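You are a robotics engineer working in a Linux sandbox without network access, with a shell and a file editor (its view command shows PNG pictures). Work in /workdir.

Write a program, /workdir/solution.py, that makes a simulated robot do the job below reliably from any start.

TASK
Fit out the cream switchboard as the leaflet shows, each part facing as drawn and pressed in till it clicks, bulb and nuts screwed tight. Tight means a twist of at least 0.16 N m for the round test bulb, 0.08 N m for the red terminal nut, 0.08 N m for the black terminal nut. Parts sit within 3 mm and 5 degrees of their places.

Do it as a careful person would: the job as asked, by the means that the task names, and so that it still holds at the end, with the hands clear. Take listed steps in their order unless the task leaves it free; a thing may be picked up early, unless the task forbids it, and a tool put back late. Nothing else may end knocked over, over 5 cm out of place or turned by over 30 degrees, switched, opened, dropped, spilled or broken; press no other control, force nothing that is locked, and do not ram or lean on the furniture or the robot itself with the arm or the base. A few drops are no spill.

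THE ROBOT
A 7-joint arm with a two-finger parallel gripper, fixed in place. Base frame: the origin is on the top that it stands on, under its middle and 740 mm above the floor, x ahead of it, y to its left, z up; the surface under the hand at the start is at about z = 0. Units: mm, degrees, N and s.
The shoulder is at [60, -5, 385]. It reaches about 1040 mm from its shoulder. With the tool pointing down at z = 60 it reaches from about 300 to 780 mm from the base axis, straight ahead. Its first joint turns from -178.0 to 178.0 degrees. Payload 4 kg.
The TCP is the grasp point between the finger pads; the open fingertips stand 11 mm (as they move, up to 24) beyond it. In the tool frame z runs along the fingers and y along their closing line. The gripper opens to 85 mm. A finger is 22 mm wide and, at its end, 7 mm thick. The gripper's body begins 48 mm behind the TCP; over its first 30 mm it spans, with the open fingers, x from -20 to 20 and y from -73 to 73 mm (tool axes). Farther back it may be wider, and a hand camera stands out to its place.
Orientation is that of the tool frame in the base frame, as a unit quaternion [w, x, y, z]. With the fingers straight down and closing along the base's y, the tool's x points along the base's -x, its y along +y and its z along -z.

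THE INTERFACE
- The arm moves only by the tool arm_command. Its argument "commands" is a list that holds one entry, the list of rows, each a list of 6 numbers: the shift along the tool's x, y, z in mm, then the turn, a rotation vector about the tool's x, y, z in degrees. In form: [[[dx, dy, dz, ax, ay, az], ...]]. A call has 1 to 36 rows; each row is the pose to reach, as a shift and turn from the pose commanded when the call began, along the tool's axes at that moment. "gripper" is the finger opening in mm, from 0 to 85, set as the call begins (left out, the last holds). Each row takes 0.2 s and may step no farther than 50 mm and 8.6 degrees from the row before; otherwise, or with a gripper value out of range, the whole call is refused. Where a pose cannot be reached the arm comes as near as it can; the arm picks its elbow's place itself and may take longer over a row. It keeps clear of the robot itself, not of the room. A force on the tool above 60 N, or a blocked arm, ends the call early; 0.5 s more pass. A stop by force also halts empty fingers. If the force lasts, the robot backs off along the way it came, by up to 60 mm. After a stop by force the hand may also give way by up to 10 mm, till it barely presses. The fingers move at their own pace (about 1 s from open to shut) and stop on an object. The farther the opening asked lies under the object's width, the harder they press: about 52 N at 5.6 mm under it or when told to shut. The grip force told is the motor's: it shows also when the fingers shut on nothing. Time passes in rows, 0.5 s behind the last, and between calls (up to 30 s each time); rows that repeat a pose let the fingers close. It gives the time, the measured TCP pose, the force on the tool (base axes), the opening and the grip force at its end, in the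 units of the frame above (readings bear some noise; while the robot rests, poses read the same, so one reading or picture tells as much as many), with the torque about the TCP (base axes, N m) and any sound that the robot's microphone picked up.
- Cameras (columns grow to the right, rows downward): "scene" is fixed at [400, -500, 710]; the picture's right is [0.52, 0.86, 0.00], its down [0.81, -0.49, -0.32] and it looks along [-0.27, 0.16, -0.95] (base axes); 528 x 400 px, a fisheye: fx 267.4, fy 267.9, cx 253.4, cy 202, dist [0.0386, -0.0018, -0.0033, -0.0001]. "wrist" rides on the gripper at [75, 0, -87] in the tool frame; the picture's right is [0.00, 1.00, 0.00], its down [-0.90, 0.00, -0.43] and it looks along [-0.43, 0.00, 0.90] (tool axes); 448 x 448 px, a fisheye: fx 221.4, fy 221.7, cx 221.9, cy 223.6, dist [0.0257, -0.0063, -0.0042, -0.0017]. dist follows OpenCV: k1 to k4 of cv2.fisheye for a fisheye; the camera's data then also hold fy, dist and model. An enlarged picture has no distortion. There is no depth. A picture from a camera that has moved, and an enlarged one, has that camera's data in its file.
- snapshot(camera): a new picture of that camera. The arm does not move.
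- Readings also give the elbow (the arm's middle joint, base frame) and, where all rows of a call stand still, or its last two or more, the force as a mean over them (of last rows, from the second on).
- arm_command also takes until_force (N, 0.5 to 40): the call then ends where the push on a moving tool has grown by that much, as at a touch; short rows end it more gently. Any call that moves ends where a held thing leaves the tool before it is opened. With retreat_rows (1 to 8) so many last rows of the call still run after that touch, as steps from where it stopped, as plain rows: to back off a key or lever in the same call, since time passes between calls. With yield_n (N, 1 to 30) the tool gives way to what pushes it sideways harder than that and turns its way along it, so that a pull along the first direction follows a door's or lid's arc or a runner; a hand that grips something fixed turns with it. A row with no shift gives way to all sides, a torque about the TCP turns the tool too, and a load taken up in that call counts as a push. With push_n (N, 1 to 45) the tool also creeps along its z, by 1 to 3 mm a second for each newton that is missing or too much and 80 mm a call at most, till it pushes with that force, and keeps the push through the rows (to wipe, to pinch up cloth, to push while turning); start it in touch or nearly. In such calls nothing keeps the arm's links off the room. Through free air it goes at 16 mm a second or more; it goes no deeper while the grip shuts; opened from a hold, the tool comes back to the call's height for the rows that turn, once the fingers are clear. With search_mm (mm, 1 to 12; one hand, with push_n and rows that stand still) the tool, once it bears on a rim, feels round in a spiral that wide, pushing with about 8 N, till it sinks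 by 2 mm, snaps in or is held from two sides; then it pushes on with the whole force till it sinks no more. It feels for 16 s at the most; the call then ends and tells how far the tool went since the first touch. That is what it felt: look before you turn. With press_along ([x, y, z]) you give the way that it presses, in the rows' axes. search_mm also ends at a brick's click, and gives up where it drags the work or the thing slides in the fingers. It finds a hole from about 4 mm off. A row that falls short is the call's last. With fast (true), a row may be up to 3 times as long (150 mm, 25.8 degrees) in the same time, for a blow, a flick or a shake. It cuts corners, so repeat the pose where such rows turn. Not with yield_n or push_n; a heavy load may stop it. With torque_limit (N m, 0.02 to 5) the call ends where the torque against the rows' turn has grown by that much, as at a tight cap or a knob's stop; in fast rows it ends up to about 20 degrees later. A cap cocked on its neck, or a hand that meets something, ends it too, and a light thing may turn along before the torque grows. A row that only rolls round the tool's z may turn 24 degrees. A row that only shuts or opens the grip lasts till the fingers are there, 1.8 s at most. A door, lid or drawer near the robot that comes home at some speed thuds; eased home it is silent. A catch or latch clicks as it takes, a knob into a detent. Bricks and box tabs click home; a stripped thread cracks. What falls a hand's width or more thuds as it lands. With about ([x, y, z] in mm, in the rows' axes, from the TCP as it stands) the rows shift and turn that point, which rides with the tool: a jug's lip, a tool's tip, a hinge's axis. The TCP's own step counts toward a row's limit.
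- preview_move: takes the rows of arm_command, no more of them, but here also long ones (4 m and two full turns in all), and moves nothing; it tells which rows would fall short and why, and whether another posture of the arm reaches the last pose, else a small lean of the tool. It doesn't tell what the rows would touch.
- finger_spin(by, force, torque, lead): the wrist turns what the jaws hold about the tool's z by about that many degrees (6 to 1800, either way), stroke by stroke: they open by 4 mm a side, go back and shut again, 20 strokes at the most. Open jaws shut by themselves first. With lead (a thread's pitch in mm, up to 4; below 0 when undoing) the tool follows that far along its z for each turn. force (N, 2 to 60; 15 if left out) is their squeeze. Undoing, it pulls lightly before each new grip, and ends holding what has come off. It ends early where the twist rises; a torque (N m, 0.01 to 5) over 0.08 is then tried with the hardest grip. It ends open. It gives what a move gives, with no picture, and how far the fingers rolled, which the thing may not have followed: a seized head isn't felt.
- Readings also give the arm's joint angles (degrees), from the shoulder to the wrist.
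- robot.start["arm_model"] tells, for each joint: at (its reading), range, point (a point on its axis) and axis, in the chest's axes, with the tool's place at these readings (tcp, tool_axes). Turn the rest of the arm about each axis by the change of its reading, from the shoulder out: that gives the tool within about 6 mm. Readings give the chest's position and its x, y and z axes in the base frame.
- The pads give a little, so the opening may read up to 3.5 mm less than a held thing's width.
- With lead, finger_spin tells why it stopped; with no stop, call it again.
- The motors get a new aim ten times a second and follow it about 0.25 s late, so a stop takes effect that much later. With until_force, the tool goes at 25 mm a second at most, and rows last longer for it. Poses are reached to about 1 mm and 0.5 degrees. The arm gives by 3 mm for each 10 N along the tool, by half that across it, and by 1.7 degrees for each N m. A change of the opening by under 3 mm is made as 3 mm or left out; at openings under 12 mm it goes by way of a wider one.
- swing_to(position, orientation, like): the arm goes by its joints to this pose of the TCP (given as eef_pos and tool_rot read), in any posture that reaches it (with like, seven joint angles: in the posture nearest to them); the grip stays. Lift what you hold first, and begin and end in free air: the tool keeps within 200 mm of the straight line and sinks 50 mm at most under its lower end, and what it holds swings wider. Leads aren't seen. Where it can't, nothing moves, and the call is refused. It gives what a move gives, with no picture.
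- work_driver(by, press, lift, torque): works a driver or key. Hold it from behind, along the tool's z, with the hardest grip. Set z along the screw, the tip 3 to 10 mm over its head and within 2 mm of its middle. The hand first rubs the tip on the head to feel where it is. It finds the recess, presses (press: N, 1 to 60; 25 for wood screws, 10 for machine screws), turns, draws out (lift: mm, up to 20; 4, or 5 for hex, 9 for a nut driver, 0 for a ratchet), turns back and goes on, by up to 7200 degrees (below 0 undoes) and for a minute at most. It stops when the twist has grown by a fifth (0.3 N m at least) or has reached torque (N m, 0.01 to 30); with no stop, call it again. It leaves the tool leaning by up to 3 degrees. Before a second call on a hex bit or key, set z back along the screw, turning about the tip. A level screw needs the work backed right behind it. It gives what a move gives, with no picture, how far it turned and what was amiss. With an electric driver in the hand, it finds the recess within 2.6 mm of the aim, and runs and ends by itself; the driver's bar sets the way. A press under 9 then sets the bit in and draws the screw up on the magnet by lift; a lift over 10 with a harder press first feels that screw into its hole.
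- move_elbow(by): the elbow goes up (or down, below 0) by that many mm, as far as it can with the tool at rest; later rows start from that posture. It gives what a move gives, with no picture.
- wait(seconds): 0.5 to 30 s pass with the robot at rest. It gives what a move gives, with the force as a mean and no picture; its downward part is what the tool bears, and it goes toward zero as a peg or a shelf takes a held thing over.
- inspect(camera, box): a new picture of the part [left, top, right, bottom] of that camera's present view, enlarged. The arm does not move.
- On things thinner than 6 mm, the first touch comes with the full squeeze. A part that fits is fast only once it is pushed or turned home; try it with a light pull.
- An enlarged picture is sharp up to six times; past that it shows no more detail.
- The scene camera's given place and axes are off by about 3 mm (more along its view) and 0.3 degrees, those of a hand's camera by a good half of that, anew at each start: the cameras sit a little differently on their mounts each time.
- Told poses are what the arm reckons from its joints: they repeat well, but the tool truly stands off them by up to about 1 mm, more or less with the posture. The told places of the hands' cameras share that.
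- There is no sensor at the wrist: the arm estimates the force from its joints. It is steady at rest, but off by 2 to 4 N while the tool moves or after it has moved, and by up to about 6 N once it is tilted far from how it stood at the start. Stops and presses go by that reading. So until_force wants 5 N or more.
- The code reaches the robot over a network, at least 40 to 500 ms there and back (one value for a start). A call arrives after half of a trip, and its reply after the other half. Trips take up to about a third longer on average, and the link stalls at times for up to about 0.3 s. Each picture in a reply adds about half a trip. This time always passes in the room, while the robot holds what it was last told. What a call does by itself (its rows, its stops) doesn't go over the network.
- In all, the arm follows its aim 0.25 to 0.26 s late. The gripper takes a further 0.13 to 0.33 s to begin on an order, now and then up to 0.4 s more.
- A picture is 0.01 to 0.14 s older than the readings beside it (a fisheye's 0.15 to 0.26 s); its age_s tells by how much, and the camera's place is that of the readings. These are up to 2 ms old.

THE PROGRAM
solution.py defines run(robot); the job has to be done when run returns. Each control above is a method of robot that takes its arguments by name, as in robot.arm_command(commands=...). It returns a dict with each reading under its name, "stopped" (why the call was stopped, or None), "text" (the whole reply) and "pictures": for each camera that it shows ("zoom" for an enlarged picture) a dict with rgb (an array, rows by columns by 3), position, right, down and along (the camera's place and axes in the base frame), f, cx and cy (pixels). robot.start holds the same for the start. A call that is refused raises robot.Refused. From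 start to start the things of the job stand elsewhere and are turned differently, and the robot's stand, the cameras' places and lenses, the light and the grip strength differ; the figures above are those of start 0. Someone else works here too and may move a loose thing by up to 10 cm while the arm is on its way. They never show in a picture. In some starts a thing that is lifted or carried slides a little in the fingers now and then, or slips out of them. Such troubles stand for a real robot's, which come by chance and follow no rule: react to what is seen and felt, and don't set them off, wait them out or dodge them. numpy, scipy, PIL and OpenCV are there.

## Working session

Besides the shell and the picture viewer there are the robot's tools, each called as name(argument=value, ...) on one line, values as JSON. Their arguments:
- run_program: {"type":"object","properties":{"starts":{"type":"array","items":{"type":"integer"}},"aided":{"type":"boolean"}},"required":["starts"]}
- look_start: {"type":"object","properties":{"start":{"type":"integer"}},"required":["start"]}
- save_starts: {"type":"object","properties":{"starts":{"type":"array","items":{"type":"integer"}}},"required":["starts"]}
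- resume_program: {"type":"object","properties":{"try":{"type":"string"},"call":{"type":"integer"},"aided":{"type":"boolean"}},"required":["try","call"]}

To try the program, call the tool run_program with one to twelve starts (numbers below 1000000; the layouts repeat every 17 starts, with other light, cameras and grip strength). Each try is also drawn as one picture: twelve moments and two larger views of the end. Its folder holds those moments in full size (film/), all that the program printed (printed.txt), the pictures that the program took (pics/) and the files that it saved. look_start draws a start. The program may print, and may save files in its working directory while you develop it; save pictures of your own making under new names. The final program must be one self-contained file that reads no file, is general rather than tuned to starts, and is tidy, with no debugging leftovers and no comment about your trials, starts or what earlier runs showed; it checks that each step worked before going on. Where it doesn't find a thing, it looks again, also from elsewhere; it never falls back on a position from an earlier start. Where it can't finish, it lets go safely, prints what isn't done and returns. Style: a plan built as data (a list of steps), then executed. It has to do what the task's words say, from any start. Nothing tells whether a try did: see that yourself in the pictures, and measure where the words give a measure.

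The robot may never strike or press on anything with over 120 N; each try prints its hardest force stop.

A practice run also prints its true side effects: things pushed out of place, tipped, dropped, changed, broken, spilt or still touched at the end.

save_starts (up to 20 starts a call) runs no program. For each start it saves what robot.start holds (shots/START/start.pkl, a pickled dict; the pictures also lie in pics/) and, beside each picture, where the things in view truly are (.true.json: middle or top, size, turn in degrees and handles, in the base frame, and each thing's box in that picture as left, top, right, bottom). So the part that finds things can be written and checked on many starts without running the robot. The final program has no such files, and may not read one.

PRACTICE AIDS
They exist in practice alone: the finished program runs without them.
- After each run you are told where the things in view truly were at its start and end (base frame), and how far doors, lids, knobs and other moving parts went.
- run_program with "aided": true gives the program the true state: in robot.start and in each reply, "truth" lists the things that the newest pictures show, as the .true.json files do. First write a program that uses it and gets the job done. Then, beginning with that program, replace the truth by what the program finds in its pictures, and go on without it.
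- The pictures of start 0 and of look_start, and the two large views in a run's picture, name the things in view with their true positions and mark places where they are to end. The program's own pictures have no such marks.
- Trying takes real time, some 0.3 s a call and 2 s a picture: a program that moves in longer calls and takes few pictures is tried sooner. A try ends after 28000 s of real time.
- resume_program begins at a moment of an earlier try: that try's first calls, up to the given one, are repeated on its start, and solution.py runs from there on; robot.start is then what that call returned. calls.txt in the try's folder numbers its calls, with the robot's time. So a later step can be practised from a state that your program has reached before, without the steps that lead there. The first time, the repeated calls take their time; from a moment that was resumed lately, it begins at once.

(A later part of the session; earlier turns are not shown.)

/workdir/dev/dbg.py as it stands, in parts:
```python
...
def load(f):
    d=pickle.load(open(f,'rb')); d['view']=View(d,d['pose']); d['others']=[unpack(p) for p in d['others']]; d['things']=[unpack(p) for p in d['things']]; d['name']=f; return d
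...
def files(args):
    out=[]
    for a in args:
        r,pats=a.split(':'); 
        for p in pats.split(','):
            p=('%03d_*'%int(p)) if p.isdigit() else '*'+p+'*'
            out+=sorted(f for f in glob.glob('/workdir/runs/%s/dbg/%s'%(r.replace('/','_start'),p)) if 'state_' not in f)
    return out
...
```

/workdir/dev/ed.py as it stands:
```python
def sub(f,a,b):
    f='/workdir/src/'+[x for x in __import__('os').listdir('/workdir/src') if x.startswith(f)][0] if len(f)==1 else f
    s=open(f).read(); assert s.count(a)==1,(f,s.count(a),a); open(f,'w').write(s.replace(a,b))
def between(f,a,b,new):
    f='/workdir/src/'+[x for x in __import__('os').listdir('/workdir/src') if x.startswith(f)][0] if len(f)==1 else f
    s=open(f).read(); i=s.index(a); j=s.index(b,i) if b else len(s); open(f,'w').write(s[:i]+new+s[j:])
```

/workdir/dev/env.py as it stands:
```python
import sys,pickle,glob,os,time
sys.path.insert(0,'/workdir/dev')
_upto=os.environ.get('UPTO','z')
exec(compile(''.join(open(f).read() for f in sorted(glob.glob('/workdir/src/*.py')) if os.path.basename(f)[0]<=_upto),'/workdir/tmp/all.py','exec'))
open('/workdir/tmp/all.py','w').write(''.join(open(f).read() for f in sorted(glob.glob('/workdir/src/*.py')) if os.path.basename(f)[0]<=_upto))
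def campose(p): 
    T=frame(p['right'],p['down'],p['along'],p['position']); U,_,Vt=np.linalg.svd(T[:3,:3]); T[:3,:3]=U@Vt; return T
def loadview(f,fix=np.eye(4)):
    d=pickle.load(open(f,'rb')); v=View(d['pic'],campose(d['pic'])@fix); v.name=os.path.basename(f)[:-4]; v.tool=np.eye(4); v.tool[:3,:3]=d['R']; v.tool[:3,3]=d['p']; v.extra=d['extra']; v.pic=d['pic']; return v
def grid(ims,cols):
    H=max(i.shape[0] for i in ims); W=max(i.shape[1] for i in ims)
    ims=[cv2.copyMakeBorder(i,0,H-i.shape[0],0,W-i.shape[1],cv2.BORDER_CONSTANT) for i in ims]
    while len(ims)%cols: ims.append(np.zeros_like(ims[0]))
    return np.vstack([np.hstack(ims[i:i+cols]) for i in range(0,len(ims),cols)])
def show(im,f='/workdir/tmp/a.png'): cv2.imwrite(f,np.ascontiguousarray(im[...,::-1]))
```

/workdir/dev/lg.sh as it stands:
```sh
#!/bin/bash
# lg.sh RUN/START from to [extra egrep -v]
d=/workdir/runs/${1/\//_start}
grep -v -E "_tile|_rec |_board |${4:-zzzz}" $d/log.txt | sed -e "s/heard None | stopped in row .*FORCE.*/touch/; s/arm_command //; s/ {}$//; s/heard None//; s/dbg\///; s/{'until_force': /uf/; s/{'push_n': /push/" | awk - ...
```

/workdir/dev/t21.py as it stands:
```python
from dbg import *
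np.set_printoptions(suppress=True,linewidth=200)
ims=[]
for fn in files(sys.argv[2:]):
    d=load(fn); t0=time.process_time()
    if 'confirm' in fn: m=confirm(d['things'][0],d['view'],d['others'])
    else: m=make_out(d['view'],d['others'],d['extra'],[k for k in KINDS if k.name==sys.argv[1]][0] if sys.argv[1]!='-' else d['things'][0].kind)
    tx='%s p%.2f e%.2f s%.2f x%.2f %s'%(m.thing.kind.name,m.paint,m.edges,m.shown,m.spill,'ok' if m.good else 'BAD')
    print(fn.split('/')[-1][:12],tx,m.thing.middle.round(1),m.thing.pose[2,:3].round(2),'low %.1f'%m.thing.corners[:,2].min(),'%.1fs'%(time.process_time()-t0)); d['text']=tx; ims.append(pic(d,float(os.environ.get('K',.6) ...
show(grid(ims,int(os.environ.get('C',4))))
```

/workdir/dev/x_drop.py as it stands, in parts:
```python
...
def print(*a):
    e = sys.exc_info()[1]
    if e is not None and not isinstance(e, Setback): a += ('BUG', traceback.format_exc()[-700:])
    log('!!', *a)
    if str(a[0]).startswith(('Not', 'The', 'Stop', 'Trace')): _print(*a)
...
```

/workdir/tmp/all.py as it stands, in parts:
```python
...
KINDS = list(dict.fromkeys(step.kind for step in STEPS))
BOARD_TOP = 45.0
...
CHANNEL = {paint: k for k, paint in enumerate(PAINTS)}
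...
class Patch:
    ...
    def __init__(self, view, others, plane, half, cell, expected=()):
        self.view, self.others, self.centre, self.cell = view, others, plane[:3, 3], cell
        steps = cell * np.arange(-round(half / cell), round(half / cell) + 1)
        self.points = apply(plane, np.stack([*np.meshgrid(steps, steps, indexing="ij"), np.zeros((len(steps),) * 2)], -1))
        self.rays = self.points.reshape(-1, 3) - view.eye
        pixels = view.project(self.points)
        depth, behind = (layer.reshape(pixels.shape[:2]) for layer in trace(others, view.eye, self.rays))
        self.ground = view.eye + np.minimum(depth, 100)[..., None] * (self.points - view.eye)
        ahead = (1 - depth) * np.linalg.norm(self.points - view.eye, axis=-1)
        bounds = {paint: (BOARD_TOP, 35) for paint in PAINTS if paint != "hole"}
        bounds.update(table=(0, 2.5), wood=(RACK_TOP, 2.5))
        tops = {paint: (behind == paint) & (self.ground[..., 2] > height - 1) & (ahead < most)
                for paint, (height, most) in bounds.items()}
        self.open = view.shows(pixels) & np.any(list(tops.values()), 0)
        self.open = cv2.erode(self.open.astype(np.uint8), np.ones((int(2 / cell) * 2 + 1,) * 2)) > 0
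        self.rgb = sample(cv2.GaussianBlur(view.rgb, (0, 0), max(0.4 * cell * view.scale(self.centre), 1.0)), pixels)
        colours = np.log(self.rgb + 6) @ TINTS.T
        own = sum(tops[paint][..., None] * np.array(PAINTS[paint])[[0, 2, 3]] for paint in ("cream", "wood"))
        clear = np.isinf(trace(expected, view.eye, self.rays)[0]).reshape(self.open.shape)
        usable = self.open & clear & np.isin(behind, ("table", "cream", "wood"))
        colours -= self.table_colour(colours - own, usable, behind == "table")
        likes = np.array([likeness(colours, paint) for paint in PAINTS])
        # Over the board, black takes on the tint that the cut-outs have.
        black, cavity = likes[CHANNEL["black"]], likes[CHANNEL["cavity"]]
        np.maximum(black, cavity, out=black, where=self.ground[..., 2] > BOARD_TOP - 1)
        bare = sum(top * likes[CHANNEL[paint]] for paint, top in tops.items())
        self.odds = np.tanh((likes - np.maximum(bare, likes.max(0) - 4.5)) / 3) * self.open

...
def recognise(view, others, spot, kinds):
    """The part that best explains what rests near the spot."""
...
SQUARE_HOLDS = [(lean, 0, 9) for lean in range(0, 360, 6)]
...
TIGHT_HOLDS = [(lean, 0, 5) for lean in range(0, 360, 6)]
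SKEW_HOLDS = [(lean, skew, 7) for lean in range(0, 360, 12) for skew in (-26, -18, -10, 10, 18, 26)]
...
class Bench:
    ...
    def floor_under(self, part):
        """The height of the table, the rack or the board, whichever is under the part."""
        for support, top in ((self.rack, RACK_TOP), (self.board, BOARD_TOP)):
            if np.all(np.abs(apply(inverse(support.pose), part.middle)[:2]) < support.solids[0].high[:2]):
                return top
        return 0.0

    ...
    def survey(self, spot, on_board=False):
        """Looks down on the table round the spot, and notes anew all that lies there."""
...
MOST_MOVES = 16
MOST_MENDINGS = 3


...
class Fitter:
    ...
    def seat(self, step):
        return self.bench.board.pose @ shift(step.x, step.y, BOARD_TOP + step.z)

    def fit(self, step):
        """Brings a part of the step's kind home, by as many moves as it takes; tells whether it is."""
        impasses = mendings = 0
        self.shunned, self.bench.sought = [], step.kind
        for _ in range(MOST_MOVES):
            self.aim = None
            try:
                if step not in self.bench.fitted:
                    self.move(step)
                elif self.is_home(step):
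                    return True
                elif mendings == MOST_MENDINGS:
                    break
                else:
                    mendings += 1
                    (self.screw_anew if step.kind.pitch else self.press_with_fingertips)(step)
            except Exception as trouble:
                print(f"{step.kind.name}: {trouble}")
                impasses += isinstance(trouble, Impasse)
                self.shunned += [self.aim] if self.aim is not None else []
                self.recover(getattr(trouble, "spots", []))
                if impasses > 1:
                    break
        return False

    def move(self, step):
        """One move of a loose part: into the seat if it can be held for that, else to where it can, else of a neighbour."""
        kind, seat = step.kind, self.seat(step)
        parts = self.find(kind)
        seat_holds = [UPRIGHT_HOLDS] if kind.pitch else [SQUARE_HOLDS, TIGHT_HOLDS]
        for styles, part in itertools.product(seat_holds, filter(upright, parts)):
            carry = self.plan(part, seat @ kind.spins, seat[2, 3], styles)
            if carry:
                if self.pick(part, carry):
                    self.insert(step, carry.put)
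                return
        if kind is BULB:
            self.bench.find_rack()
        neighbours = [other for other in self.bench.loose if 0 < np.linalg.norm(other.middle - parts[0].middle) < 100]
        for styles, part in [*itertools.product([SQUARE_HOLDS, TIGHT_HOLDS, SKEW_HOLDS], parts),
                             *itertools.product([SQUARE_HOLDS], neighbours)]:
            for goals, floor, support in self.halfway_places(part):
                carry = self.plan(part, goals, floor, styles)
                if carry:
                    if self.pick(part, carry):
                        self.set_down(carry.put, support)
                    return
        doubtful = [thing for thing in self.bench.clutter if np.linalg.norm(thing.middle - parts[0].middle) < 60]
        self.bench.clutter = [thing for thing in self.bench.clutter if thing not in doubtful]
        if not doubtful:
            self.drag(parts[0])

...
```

View /workdir/tmp/a.png

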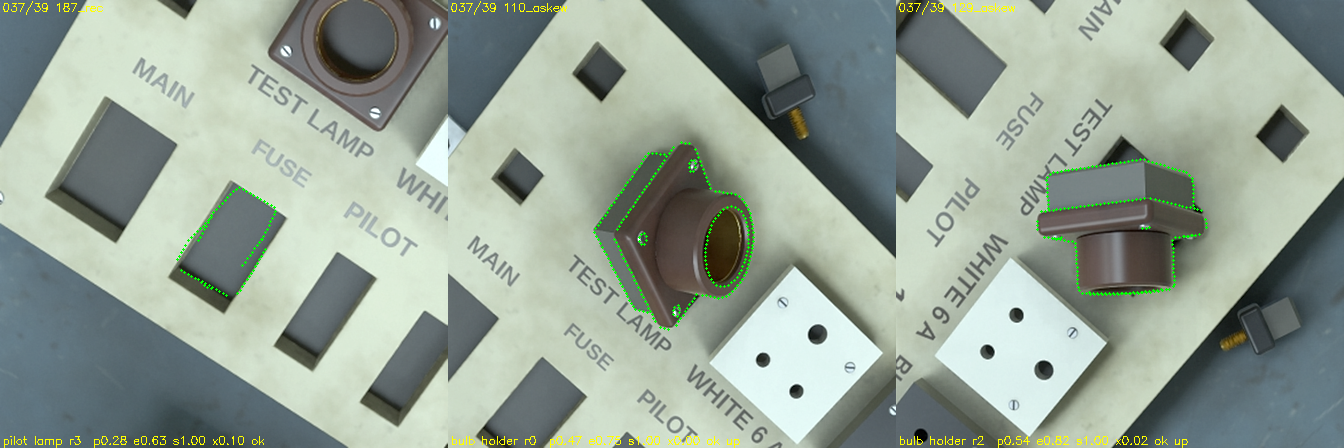

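```bash
cd /workdir/dev && export OMP_NUM_THREADS=1 OPENBLAS_NUM_THREADS=1; python3 - <<'E'
from ed import *
between('c','        # Over the board, black','        bare = sum(top','''        # Over the board, black parts and cut-outs may look like any dark paint.
        dark = [CHANNEL[paint] for paint in ("black", "cavity", "grey", "hole")]
        likes[dark[:2]] = np.where(self.ground[..., 2] > BOARD_TOP - 1, likes[dark].max(0), likes[dark[:2]])
''')
sub('g','''        for _ in range(MOST_MOVES):
            self.aim = None
            try:
                if step not in self.bench.fitted:
                    self.move(step)
''','''        for count in range(1, MOST_MOVES + 1):
            self.aim = None
            try:
                if step not in self.bench.fitted:
                    if count % MOVES_PER_LOOK == 0:
                        self.bench.survey(self.seat(step)[:3, 3], on_board=True)
                    self.move(step)
''')
sub('g','''MOST_MENDINGS = 3
''','''MOVES_PER_LOOK = 5
MOST_MENDINGS = 3
''')
sub('g','''        for styles, part in [*itertools.product([SQUARE_HOLDS, TIGHT_HOLDS, SKEW_HOLDS], parts),
''','''        strays = [other for other in self.bench.loose if np.linalg.norm(other.middle - seat[:3, 3]) < 70
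                  and self.bench.floor_under(other) == BOARD_TOP and other not in parts]
        for styles, part in [*itertools.product([SQUARE_HOLDS, TIGHT_HOLDS], strays),
                             *itertools.product([SQUARE_HOLDS, TIGHT_HOLDS, SKEW_HOLDS], parts),
''')
E
python3 t21.py - 036/18:106,110,124,131 035/1:112 035/10:123 035/12:241,247 035/9:926 037/39:110,129;  python3 t21.py "pilot lamp" 037/39:187; python3 - <<'E'
from dbg import *
d=load(files(['037/39:187'])[0]); m=recognise(d['view'],d['others'],d['extra'],KINDS); print(m.thing.kind.name,m.paint,m.edges,m.spill,m.good)
E
W=175 ./lg.sh 037/39 1094 1330 "askew|survey|goal shift" | head -24
```

```text
106_askew.pk black socket p0.21 e0.95 s1.00 x0.03 ok [346.7 -74.6  59.9] [-0.54 -0.68  0.5 ] low 27.8 3.5s
110_askew.pk black socket p0.21 e0.94 s1.00 x0.04 ok [346.7 -74.6  60.3] [-0.54 -0.68  0.51] low 28.1 3.2s
124_askew.pk black socket p0.17 e0.47 s1.00 x0.06 BAD [345.6 -77.8  65.6] [-0.38 -0.75  0.54] low 34.7 3.2s
131_askew.pk black socket p0.21 e0.90 s1.00 x0.04 ok [346.9 -75.   59.9] [-0.53 -0.68  0.5 ] low 27.8 3.1s
112_askew.pk black socket p0.59 e0.94 s1.00 x0.02 ok [326.  -64.7  60.8] [-0. -0.  1.] low 45.4 3.2s
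123_askew.pk white socket p0.66 e0.98 s1.00 x0.00 ok [302.2 152.6  61.8] [ 0.36 -0.23  0.9 ] low 36.3 3.5s
241_askew.pk main switch p0.20 e0.94 s1.00 x0.00 ok [349.8  41.9  56. ] [ 0.61  0.47 -0.64] low 28.5 3.1s
247_askew.pk main switch p0.20 e0.93 s1.00 x0.01 ok [349.9  42.3  55.7] [-0.62 -0.47 -0.63] low 28.2 2.8s
926_askew.pk main switch p0.57 e0.86 s1.00 x0.00 ok [347.   42.6  58.2] [-0.33 -0.24  0.91] low 34.4 2.9s
110_askew.pk bulb holder p0.39 e0.75 s1.00 x0.00 ok [312.8 221.   61.8] [0.58 0.56 0.59] low 26.1 2.2s
129_askew.pk bulb holder p0.36 e0.81 s1.00 x0.00 ok [313.1 217.5  61.3] [0.41 0.9  0.12] low 28.6 2.0s
187_rec.pkl pilot lamp p-0.04 e0.68 s1.00 x0.02 BAD [224.6 220.3  53.5] [-0.06  0.87 -0.49] low 26.2 2.0s
pilot lamp -0.026190230763784357 0.6261235704964452 0.04189944134078212 False
 1094 #681 215_seat_red_terminal e0.97 h 0.3
 1094 #681 ===== 6 piano switch
 1094 #681 plan piano switch 48 w54 hold 2.1 pick 1.4 (30) put 2.1 (60) at [ 570. -210. 14.] 0.3s
 1128 #687 !! piano switch: there is no free way for the arm
 1130 #688 plan piano switch 48 w54 hold 2.1 pick 3.4 (30) put 2.1 (60) at [ 570. -210. 14.] 0.5s
 1158 #694 !! piano switch: there is no free way for the arm
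 1160 #695 plan piano switch 48 w54 hold 2.1 pick 5.4 (30) put 2.1 (60) at [ 570. -210. 14.] 0.5s
 1188 #701 !! piano switch: there is no free way for the arm
 1190 #702 plan piano switch 48 w54 hold 2.1 pick 7.4 (30) put 2.1 (60) at [ 570. -210. 14.] 0.5s
 1219 #708 !! piano switch: there is no free way for the arm
 1221 #709 plan piano switch 48 w54 hold 2.1 pick 9.4 (30) put 2.1 (60) at [ 570. -210. 14.] 0.5s
 1251 #715 !! piano switch: there is no free way for the arm
 1253 #716 plan piano switch 48 none 0.3s
 1253 #716 plan piano switch 72 none 0.4s
 1253 #716 plan piano switch 38 w54 hold 1.9 pick 0.6 (0) put 0.5 (0) at [ 429. -341. 12.] 0.4s
 1264 #721 travel to [ 450. -213. 86.] [-29. 46. -0. 107. -0. 27. 46.]
 1266 #724 216_confirm_piano_switch piano switch r2 [ 445.8 -213.6 11.6] p0.71 e0.89 s1.00 x0.00 ok d [-0.2 -0.3 0.1] [ 0.2 -0.7 -0. ]
 1277 #729 travel to [ 433. -338. 86.] [-43. 50. -1. 95. 2. 35. 71.]
 1279 #732 217_hand_piano_switch e0.93 d(tool) [ 0. 0.3 -0.5] [-0.1 -0.3 -0.1] gap 54.0
 1284 #736 218_hand_piano_switch e0.87 d(tool) [ 0.3 -0.3 0.3] [-0.2 0. -0.1] gap 54.0
 1285 #737 target [ 432.7 -338.4 26.4] at [ 433.1 -338.1 31.4] rot [ 0.2 -0.1 -0.1]
 1285 #738 uf5} [433.7, -338.9, 26.9] F [-0.9, 0.8, 1.3] gap 54.0 touch
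 1286 #739 uf5} [433.6, -338.9, 26.9] F [-0.7, 0.6, 1.3] gap 54.0 touch
 1290 #741 plan piano switch 48 w54 hold 2.6 pick 1.0 (30) put 1.9 (60) at [ -10. -320. 14.] 0.7s
```

```bash
cd /workdir; cat dev/mk.sh; wc -l src/*; ls runs | tail -14
```

```text
#!/bin/bash
cd /workdir; cat src/*.py "$@" > solution.py; python3 -c "import ast;ast.parse(open('solution.py').read())"
   164 src/a_geom.py
   267 src/b_models.py
   406 src/c_vision.py
   422 src/d_plan.py
   119 src/e_arm.py
   269 src/f_bench.py
   404 src/g_job.py
  2051 total
036_start31
036_start32
037_start34
037_start35
037_start36
037_start37
037_start38
037_start39
037_start41
037_start42
037_start47
037_start48
037_start49
037_start50
```

```bash
cd /workdir; cat src/g_job.py
```

```text
# ---------------------------------------------------------------------------------------------------------------------
# The job
# ---------------------------------------------------------------------------------------------------------------------

SQUEEZE = 8.0
MOST_MOVES = 16
MOVES_PER_LOOK = 5
MOST_MENDINGS = 3


def upright(part):
    return angle(part.pose[:3, 2], Z) < 20


class Fitter:
    """Carries out the steps of the plan."""

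    def __init__(self, robot):
        self.arm = Arm(robot)
        self.bench = Bench(self.arm)
        self.hold, self.way_back = None, shift(z=HOVER)
        self.fast = set()
        self.aim, self.shunned = None, []

    def seat(self, step):
        return self.bench.board.pose @ shift(step.x, step.y, BOARD_TOP + step.z)

    def fit(self, step):
        """Brings a part of the step's kind home, by as many moves as it takes; tells whether it is."""
        impasses = mendings = 0
        self.shunned, self.bench.sought = [], step.kind
        for count in range(1, MOST_MOVES + 1):
            self.aim = None
            try:
                if step not in self.bench.fitted:
                    if count % MOVES_PER_LOOK == 0:
                        self.bench.survey(self.seat(step)[:3, 3], on_board=True)
                    self.move(step)
                elif self.is_home(step):
                    return True
                elif mendings == MOST_MENDINGS:
                    break
                else:
                    mendings += 1
                    (self.screw_anew if step.kind.pitch else self.press_with_fingertips)(step)
            except Exception as trouble:
                print(f"{step.kind.name}: {trouble}")
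                impasses += isinstance(trouble, Impasse)
                self.shunned += [self.aim] if self.aim is not None else []
                self.recover(getattr(trouble, "spots", []))
                if impasses > 1:
                    break
        return False

    def move(self, step):
        """One move of a loose part: into the seat if it can be held for that, else to where it can, else of a neighbour."""
        kind, seat = step.kind, self.seat(step)
        parts = self.find(kind)
        seat_holds = [UPRIGHT_HOLDS] if kind.pitch else [SQUARE_HOLDS, TIGHT_HOLDS]
        for styles, part in itertools.product(seat_holds, filter(upright, parts)):
            carry = self.plan(part, seat @ kind.spins, seat[2, 3], styles)
            if carry:
                if self.pick(part, carry):
                    self.insert(step, carry.put)
                return
        if kind is BULB:
            self.bench.find_rack()
        neighbours = [other for other in self.bench.loose if 0 < np.linalg.norm(other.middle - parts[0].middle) < 100]
        strays = [other for other in self.bench.loose if np.linalg.norm(other.middle - seat[:3, 3]) < 70
                  and self.bench.floor_under(other) == BOARD_TOP and other not in parts]
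        for styles, part in [*itertools.product([SQUARE_HOLDS, TIGHT_HOLDS], strays),
                             *itertools.product([SQUARE_HOLDS, TIGHT_HOLDS, SKEW_HOLDS], parts),
                             *itertools.product([SQUARE_HOLDS], neighbours)]:
            for goals, floor, support in self.halfway_places(part):
                carry = self.plan(part, goals, floor, styles)
                if carry:
                    if self.pick(part, carry):
                        self.set_down(carry.put, support)
                    return
        doubtful = [thing for thing in self.bench.clutter if np.linalg.norm(thing.middle - parts[0].middle) < 60]
        self.bench.clutter = [thing for thing in self.bench.clutter if thing not in doubtful]
        if not doubtful:
            self.drag(parts[0])

    def drag(self, part):
        """Draws a part that the fingers cannot get round into the open, and looks where it has got to."""
        arm, bench = self.arm, self.bench
        stand, way = plan_drag(part, arm.joints, bench.obstacles(part))
        if not stand:
            raise Impasse("the hand has no room to take it", part.middle)
        arm.grip(0)
        bench.travel(stand.joints)
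        arm.reach(stand.off(1) @ stand.tool)
        self.way_back = stand.off(1)
        arm.feel(shift(z=3) @ stand.tool)
        arm.stay(4, push_n=9, press_along=self.downward())
        arm.glide(way @ arm.pose, 3, push_n=9, press_along=self.downward())
        bench.loose.remove(part)
        self.recover([part.middle])

    def plan(self, part, goals, floor, styles):
        floors = self.bench.floor_under(part), floor
        return plan_carry(part.kind, part.pose, goals, floors, self.bench.obstacles(part), styles, self.shunned)

    def find(self, kind):
        """The loose parts of a kind, surest first, or those that lie on the board; looks for one if none is known."""
        bench = self.bench
        wanted = sum(step.kind is kind for step in STEPS if step not in bench.fitted)

        def parts():
            return sorted((part for part in bench.loose if part.kind is kind), key=lambda part: -part.merit)[:wanted]

        if not parts():
            bench.survey(bench.board.middle, on_board=True)
        for offset in ((0, 0), (150, 130), (-150, -130)):
            bench.survey_all(offset, until=parts)
        if not parts():
            raise Impasse("it is nowhere to be seen")
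        return [part for part in parts() if bench.floor_under(part) == BOARD_TOP] or parts()

    def halfway_places(self, part):
        """Where to take a part that cannot go into its seat as it lies, best first: goals, their floor, their support."""
        bench, kind = self.bench, part.kind
        if kind is BULB:
            yield bench.rack.pose @ BULB_POCKET @ kind.spins, RACK_TOP, bench.rack

        def poses(rest, spots):
            return np.array([shift(*spot) @ turn(Z, yaw) @ rest for spot in spots for yaw in range(0, 360, 30)])

        near = bench.free_spots(part.middle, 4, 70)
        if not near:
            return
        wide = bench.free_spots(part.middle, 6, 170)
        rests = sorted(kind.rests[2:], key=lambda rest: -rest[2, :3] @ part.pose[2, :3])[:3]
        standing, things = poses(kind.rests[0], wide), bench.obstacles(part)
        for goals in itertools.chain([] if kind is BULB else [poses(kind.rests[0], near), standing],
                                     (promising(kind, poses(rest, wide), standing, things) for rest in rests),
                                     (poses(rest, wide[1:]) for rest in rests)):
            if len(goals):
                yield goals, 0.0, None

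    def pick(self, part, carry):
        """Takes the part up; gives False if a close look shows that the move has to be planned anew."""
        arm, bench, hold = self.arm, self.bench, carry.hold
        self.aim = carry.pick.tool
        arm.grip(hold.opening)
        bench.travel(carry.pick.joints)
        arm.reach(carry.pick.off(1) @ carry.pick.tool)
        arm.rest()
        match = confirm(part, *bench.sight(around(part), part))
        if not match.good:
            raise self.lost(part, "it is not where it was seen")
        part.pose, part.doubt = match.thing.pose, 1.0
        source = min(part.pose @ part.kind.spins, key=lambda pose: np.linalg.norm(rotvec(inverse(pose) @ carry.pick.part)))
        change = np.linalg.norm(apply(source, part.kind.corners) - apply(carry.pick.part, part.kind.corners), axis=1).max()
        tool = source @ hold.tool
        if change > 8 or clearance(placed_balls(tool, hand_balls(hold.opening)), bench.obstacles(part)[1:], 5) < 0:
            return False
        arm.reach(carry.pick.off(0.75) @ tool, 1.0)
        self.way_back = carry.pick.off(1)
        if arm.feel(tool) > 2.5:
            raise self.lost(part, "the hand met something on its way down")
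        arm.grip(hold.width - SQUEEZE)
        if abs(arm.gap - hold.width) > 3.5:
            arm.grip(max(hold.opening, arm.gap + 6))
            raise self.lost(part, "the fingers did not shut on it as they should")
        bench.lift_off(part)
        gripped = inverse(arm.pose) @ tool
        bench.held, self.hold = replace(part, pose=shift(y=-gripped[1, 3]) @ gripped @ inverse(hold.tool)), hold
        self.rise()
        self.check_grip()
        return True

    def lost(self, part, message):
        self.bench.loose.remove(part)
        return Setback(message, part.middle)

    def rise(self):
        """Draws the hand back by the way that it came."""
        target, self.way_back = self.way_back @ self.arm.pose, shift(z=HOVER)
        if self.arm.glide(target, 12) and self.arm.miss(target) > 15:
            self.arm.feel(target)

    def check_grip(self):
        if abs(self.arm.gap - self.hold.width) > 3.5:
            raise Setback("it has slipped in the fingers")

    def measure_held(self):
        """Looks how the held part sits in the fingers."""
        arm, bench = self.arm, self.bench
        arm.rest()
        self.check_grip()
        part = bench.in_hand()
        view, others = bench.sight(around(part), bench.held)
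        part, support = measure_in_hand(part, arm.pose, view, others[-1:])
        if support < 0.4:
            raise Setback("it does not sit in the fingers as it should")
        bench.held = replace(part, pose=inverse(arm.pose) @ part.pose)

    def bring(self, stand, support, entry):
        """Brings the held part just over its goal on the support; gives the goal and the tool pose that puts it there."""
        arm, bench = self.arm, self.bench

        def target():
            if bench.held.kind.pitch and support is bench.board:
                lead = bench.held.kind.corners[:, 2].min() * Z
                plumb = goal @ self.hold.tool
                return shift(*apply(goal, lead) - apply(plumb @ bench.held.pose, lead)) @ plumb
            return goal @ inverse(bench.held.pose)

        self.aim = stand.tool
        bench.travel(stand.joints)
        arm.reach(shift(z=HOVER) @ stand.tool, 1.0)
        self.measure_held()
        goal = self.sight_goal(stand.part, support) if support else stand.part
        arm.reach(shift(z=HOVER - 10) @ target(), 1.0)
        if arm.feel(shift(z=entry + 6) @ target()) > 3:
            raise Setback("something is in the way to its place", goal[:3, 3])
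        self.measure_held()
        arm.feel(shift(z=entry + 3) @ target())
        return goal, target()

    def sight_goal(self, goal, support):
        """The goal on the board or the rack, set right by a look at what is round it."""
        bench = self.bench
        near = [part for part in bench.fitted.values()
                if support is bench.board and 1 < np.linalg.norm((part.pose - goal)[:, 3]) < 110]
        solids = [solid.placed(inverse(support.pose) @ part.pose) for part in near for solid in part.solids]
        whole = Thing(support.solids + solids, support.pose)
        view, others = bench.sight(square(goal, 75), support)
        others = [thing for thing in others if thing not in near]
        doubts = (1.5, 1.5, 0.7, 0.02, 0.02, 0.1) if support is bench.board else (4, 4, 0.4, 0.02, 0.02, 2)
        seen = refine(whole, [(view, others)], doubts, reaches=(1.7 * doubts[0], 1.5, 1, 0.7))
        return seen.pose @ inverse(support.pose) @ goal

    def set_down(self, stand, support):
        """Stands the held part on the table or in the rack."""
        goal, target = self.bring(stand, support, 15 if support else 2)
        if self.arm.feel(shift(z=-2.5) @ target, 5) > 7:
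            raise Setback("something is in the way where it was to stand", goal[:3, 3])
        self.check_grip()
        self.bench.loose.append(self.let_go(goal, 2.0))

    def let_go(self, pose, doubt):
        """Opens the fingers and lifts the hand off; gives the part, as left at that pose."""
        part, self.bench.held = replace(self.bench.held, pose=pose, doubt=doubt), None
        self.arm.grip(max(self.hold.release, self.arm.gap))
        self.rise()
        return part

    def insert(self, step, stand):
        """Puts the held part into its seat and makes it fast."""
        arm, bench, kind = self.arm, self.bench, step.kind
        goal, target = self.bring(stand, bench.board, kind.entry)

        def entered():
            return arm.pose[2, 3] - target[2, 3] < kind.entry - 2.5

        arm.sounds.clear()
        arm.feel(shift(z=-2) @ target)
        if not entered():
            arm.stay(4, push_n=10, search_mm=4, press_along=self.downward())
        if not entered() and arm.feel(shift(z=10) @ arm.pose, 5) < 4:
            raise Setback("it does not enter its seat")
        self.check_grip()
        if kind.pitch:
            self.screw(step, target, kind.torque)
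        else:
            self.press(step, (20, 34))
        bench.fitted[step] = self.let_go(self.seat(step) @ turn(Z, heading(inverse(self.seat(step)) @ stand.part)), 0.0)

    def downward(self):
        return (-self.arm.pose[2, :3]).tolist()

    def clicked(self):
        return any("snap" in sound or "click" in sound for sound in self.arm.sounds)

    def press(self, step, forces):
        """Pushes down ever harder till the part clicks."""
        for force in forces:
            if not self.clicked():
                self.arm.stay(12, push_n=force, press_along=self.downward())
        if self.clicked():
            self.fast.add(step)

    def screw(self, step, home, torque):
        """Turns the part till it stands fast against the torque, or the hand has followed the thread below its home."""
        arm = self.arm
        for _ in range(9):
            stopped = arm.note(arm.call("finger_spin", by=720, lead=step.kind.pitch, torque=torque))
            tight = "rose to the torque" in (stopped or "")
            if tight and arm.reply["fingers rolled"] < 30:
                self.fast.add(step)
            if step in self.fast or (stopped and not tight) or arm.pose[2, 3] < home[2, 3] - 3.5:
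                return

    def is_home(self, step):
        """Whether the part has clicked or is tight, and a look shows it down in its seat."""
        arm, bench, part = self.arm, self.bench, self.bench.fitted[step]
        if np.linalg.norm(arm.pose[:3, 3] - part.middle) > 2 * HOVER:
            bench.look_down(part.middle, 300)
        arm.rest()
        home = replace(part, pose=self.sight_goal(part.pose, bench.board))
        height, support = measure_in_seat(home, *bench.sight(around(part), part))
        if support < 0.4:
            del bench.fitted[step]
            self.fast.discard(step)
            raise Setback("it is not in its seat", part.middle)
        if height > 3:
            self.fast.discard(step)
        part.doubt = 0.0 if step in self.fast else max(height, 0.0)
        return step in self.fast

    def go_over(self, step, options):
        """Brings the hand over the part in its seat in the best of these holds; gives the tool pose at the part."""
        part = self.bench.fitted[step]
        stand = best_stand(options, part.pose @ part.kind.spins, self.arm.joints, round(self.arm.gap),
                           self.bench.obstacles(part), self.shunned)
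        if not stand:
            raise Setback("the hand has no room at its seat")
        self.shunned.append(stand.tool)
        self.bench.travel(stand.joints)
        self.arm.reach(shift(z=HOVER - 15) @ stand.tool, 1.0)
        return stand.tool

    def press_with_fingertips(self, step):
        """Presses a part that has not clicked with the hardest push that a push fit may need."""
        kind, gap = step.kind, step.kind.press_gap
        top = 100 - cast(kind.solids, np.array([0, gap / 2 + 3, 100]), -Z[None])[0][0]
        options = [replace(hold, tool=shift(z=top) @ hold.tool) for hold in fingertip_holds(gap, range(-42, 43, 6))]
        self.arm.grip(gap)
        tool = self.go_over(step, options)
        self.arm.sounds.clear()
        self.arm.feel(shift(z=-2) @ tool)
        self.press(step, (30, 45, 45))
        if not self.clicked():
            self.arm.glide(shift(z=-2.5) @ self.arm.pose, 0.5)
        self.fast.add(step)
        self.rise()

    def screw_anew(self, step):
        """Takes a new hold of a part on its thread, and asks for less twist in case the pads slipped."""
        part, kind = self.bench.fitted[step], step.kind
        seat = part.pose[None]
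        options = holds(kind, seat, seat, [seat[0, 2, 3]] * 2, UPRIGHT_HOLDS)
        self.arm.grip(options[0].opening)
        tool = self.go_over(step, options)
        if self.arm.feel(shift(z=part.doubt) @ tool) > 2.5:
            raise Setback("the hand met something on its way down")
        self.screw(step, tool, 0.7 * kind.torque)
        self.rise()

    def put_aside(self):
        """Lays what the hand still holds on a free place."""
        arm, bench = self.arm, self.bench
        hold = replace(self.hold, tool=inverse(bench.held.pose))
        for goals, _, _ in self.halfway_places(bench.in_hand()):
            stand = roomiest(stands([hold], goals)[0], arm.joints, hold.release, bench.obstacles())
            if stand:
                bench.travel(stand.joints)
                arm.reach(shift(z=HOVER) @ stand.tool)
                arm.feel(stand.tool, 5)
                return bench.loose.append(self.let_go(stand.part, 4.0))
        raise Setback("there is no place to put it down")

    def recover(self, spots):
        """After a setback: lifts the hand, puts down what it still holds, and looks where things have got to."""
        arm, bench = self.arm, self.bench
        for spot in spots:
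            bench.bare -= table_cells(spot, 40)
        for _ in range(3):
            try:
                self.rise()
                if bench.held and arm.gap < self.hold.width - SQUEEZE + 1.5:
                    spots.append(bench.in_hand().middle)
                    bench.held = None
                if bench.held:
                    self.put_aside()
                break
            except Setback as setback:
                print(f"Putting a part down: {setback}")
        if bench.held:
            arm.feel(shift(z=-arm.pose[2, 3]) @ arm.pose, 5)
            spots.append(self.let_go(bench.in_hand().pose, 0).middle)
        for spot in spots:
            bench.survey(spot, on_board=True)


def run(robot):
    fitter, done = Fitter(robot), []
    try:
        fitter.bench.explore()
        for stage in PLAN:
            for step in stage + stage:
                beneath = [other for other in STEPS if (other.x, other.y) == (step.x, step.y) and other.z < step.z]
                if step not in done and all(other in done for other in beneath) and fitter.fit(step):
                    done.append(step)
        fitter.rise()
    except Exception as trouble:
        print(f"Stopped: {trouble}")
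    undone = [step.kind.name for step in STEPS if step not in done]
    print("Not done: " + ", ".join(undone) if undone else "The switchboard is fitted out.")
```

```bash
cd /workdir; cat src/e_arm.py; ls runs/037_start39 runs/037_start39/film | head -60
```

```text
# ---------------------------------------------------------------------------------------------------------------------
# The arm and its camera
# ---------------------------------------------------------------------------------------------------------------------

class Setback(Exception):
    """A step did not go as planned; the job looks again at the given spots and tries anew."""

    def __init__(self, message, *spots):
        super().__init__(message)
        self.spots = list(spots)


class Impasse(Setback):
    """A setback that trying anew is not likely to mend."""


def tool_pose(reading):
    pose = shift(*reading["eef_pos"])
    pose[:3, :3] = Rotation.from_quat(np.roll(reading["tool_rot"], -1)).as_matrix()
    return pose


def camera_pose(picture):
    pose = frame(picture["right"], picture["down"], picture["along"], picture["position"])
    pose[:3, :3] = Rotation.from_matrix(pose[:3, :3]).as_matrix()
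    return pose


class Arm:
    def __init__(self, robot):
        self.robot, self.sounds = robot, []
        self.note(robot.start)
        self.lens = robot.start["pictures"].get("wrist") or robot.snapshot(camera="wrist")["pictures"]["wrist"]
        self.mount = inverse(self.pose) @ camera_pose(self.lens)
        self.mount_error = np.eye(4)

    def note(self, reply):
        self.reply, self.pose = reply, tool_pose(reply)
        self.joints, self.gap = np.array(reply["joint angles"], float), reply["finger_gap"]
        self.force = np.array(reply.get("mean force", reply["wrist_force"]), float)
        if reply.get("heard"):
            self.sounds.append(str(reply["heard"]))
        return reply["stopped"]

    def call(self, control, **arguments):
        try:
            return getattr(self.robot, control)(**arguments)
        except self.robot.Refused as refusal:
            raise Setback(f"{control} was refused ({refusal})") from None

    def send(self, rows, **options):
        return self.note(self.call("arm_command", commands=[np.asarray(rows, float).tolist()], **options))

    def stay(self, rows=1, **options):
        return self.send(np.zeros((rows, 6)), **options)

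    def rest(self):
        self.note(self.call("wait", seconds=0.5))

    def grip(self, opening):
        self.stay(gripper=float(np.clip(opening, 0, 85)))

    def glide(self, target, step=25.0, **options):
        """Moves the tool straight to the target; tells why it stopped short, if it did."""
        change = inverse(self.pose) @ target
        twist = np.concatenate([change[:3, 3], rotvec(change)])
        count = int(np.clip(np.ceil(max(np.linalg.norm(twist[:3]) / step, np.linalg.norm(twist[3:]) / 5)), 1, 35))
        return self.send(np.minimum(np.arange(1, count + 2) / count, 1)[:, None] * twist, **options)

    def miss(self, target):
        change = inverse(self.pose) @ target
        return max(np.linalg.norm(change[:3, 3]), np.linalg.norm(rotvec(change)))

    def reach(self, target, within=2.0, **options):
        """Glides to the target, and again while it is off by more than `within` mm or degrees."""
        for _ in range(5):
            if self.glide(target, **options) and self.miss(target) > 2:
                raise Setback(f"the arm was stopped ({self.reply['stopped']})")
            if self.miss(target) < within:
                return
        if self.miss(target) > 2:
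            raise Setback("the arm fell short")

    def feel(self, target, force=8.0):
        """Moves slowly toward the target till it is there or a touch has stopped it twice; gives the way that is left."""
        left = np.inf
        for _ in range(6):
            stopped = self.glide(target, 4.0, until_force=force)
            before, left = left, np.linalg.norm(target[:3, 3] - self.pose[:3, 3])
            if left < 1.2 or before - left < 1.0 or (not stopped and left < 2.0):
                break
        return left

    def swing(self, joints):
        """Swings to a posture near by, in halves if that is refused; tells whether it got there."""
        tool = forward(joints)[2]
        quaternion = np.roll(Rotation.from_matrix(tool[:3, :3]).as_quat(), 1)
        try:
            reply = self.call("swing_to", position=tool[:3, 3].tolist(), orientation=quaternion.tolist(),
                              like=joints.tolist())
        except Setback:
            return np.abs(joints - self.joints).max() > 20 and self.swing((self.joints + joints) / 2) and self.swing(joints)
        if self.note(reply):
            raise Setback(f"a swing was stopped ({reply['stopped']})")
        return True

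    def look(self, points):
        """An enlarged picture of the hand camera that takes in these points; None if they are out of its view."""
        local = apply(inverse(self.pose @ self.mount), points)
        off_axis = np.arctan2(np.linalg.norm(local[:, :2], axis=1), local[:, 2])
        bent = off_axis * np.polyval([*self.lens["dist"][::-1], 1], off_axis ** 2)
        pixels = unit(local[:, :2]) * bent[:, None] * (self.lens["f"], self.lens["fy"]) + (self.lens["cx"], self.lens["cy"])
        box = np.clip(np.concatenate([pixels.min(0), pixels.max(0)]), 30, 417).round().astype(int)
        if off_axis.min() > 1 or min(box[2:] - box[:2]) < 16:
            return None
        picture = self.call("inspect", camera="wrist", box=box.tolist())["pictures"]["zoom"]
        return View(picture, camera_pose(picture) @ self.mount_error)
runs/037_start39:
calls.txt
dbg
film
film.png
log.txt
pics
printed.txt
solution.py

runs/037_start39/film:
00_0s.png
01_79s.png
02_203s.png
03_389s.png
04_667s.png
05_929s.png
06_1413s.png
07_1929s.png
08_2374s.png
09_2781s.png
10_3468s.png
11_3859s.png
```

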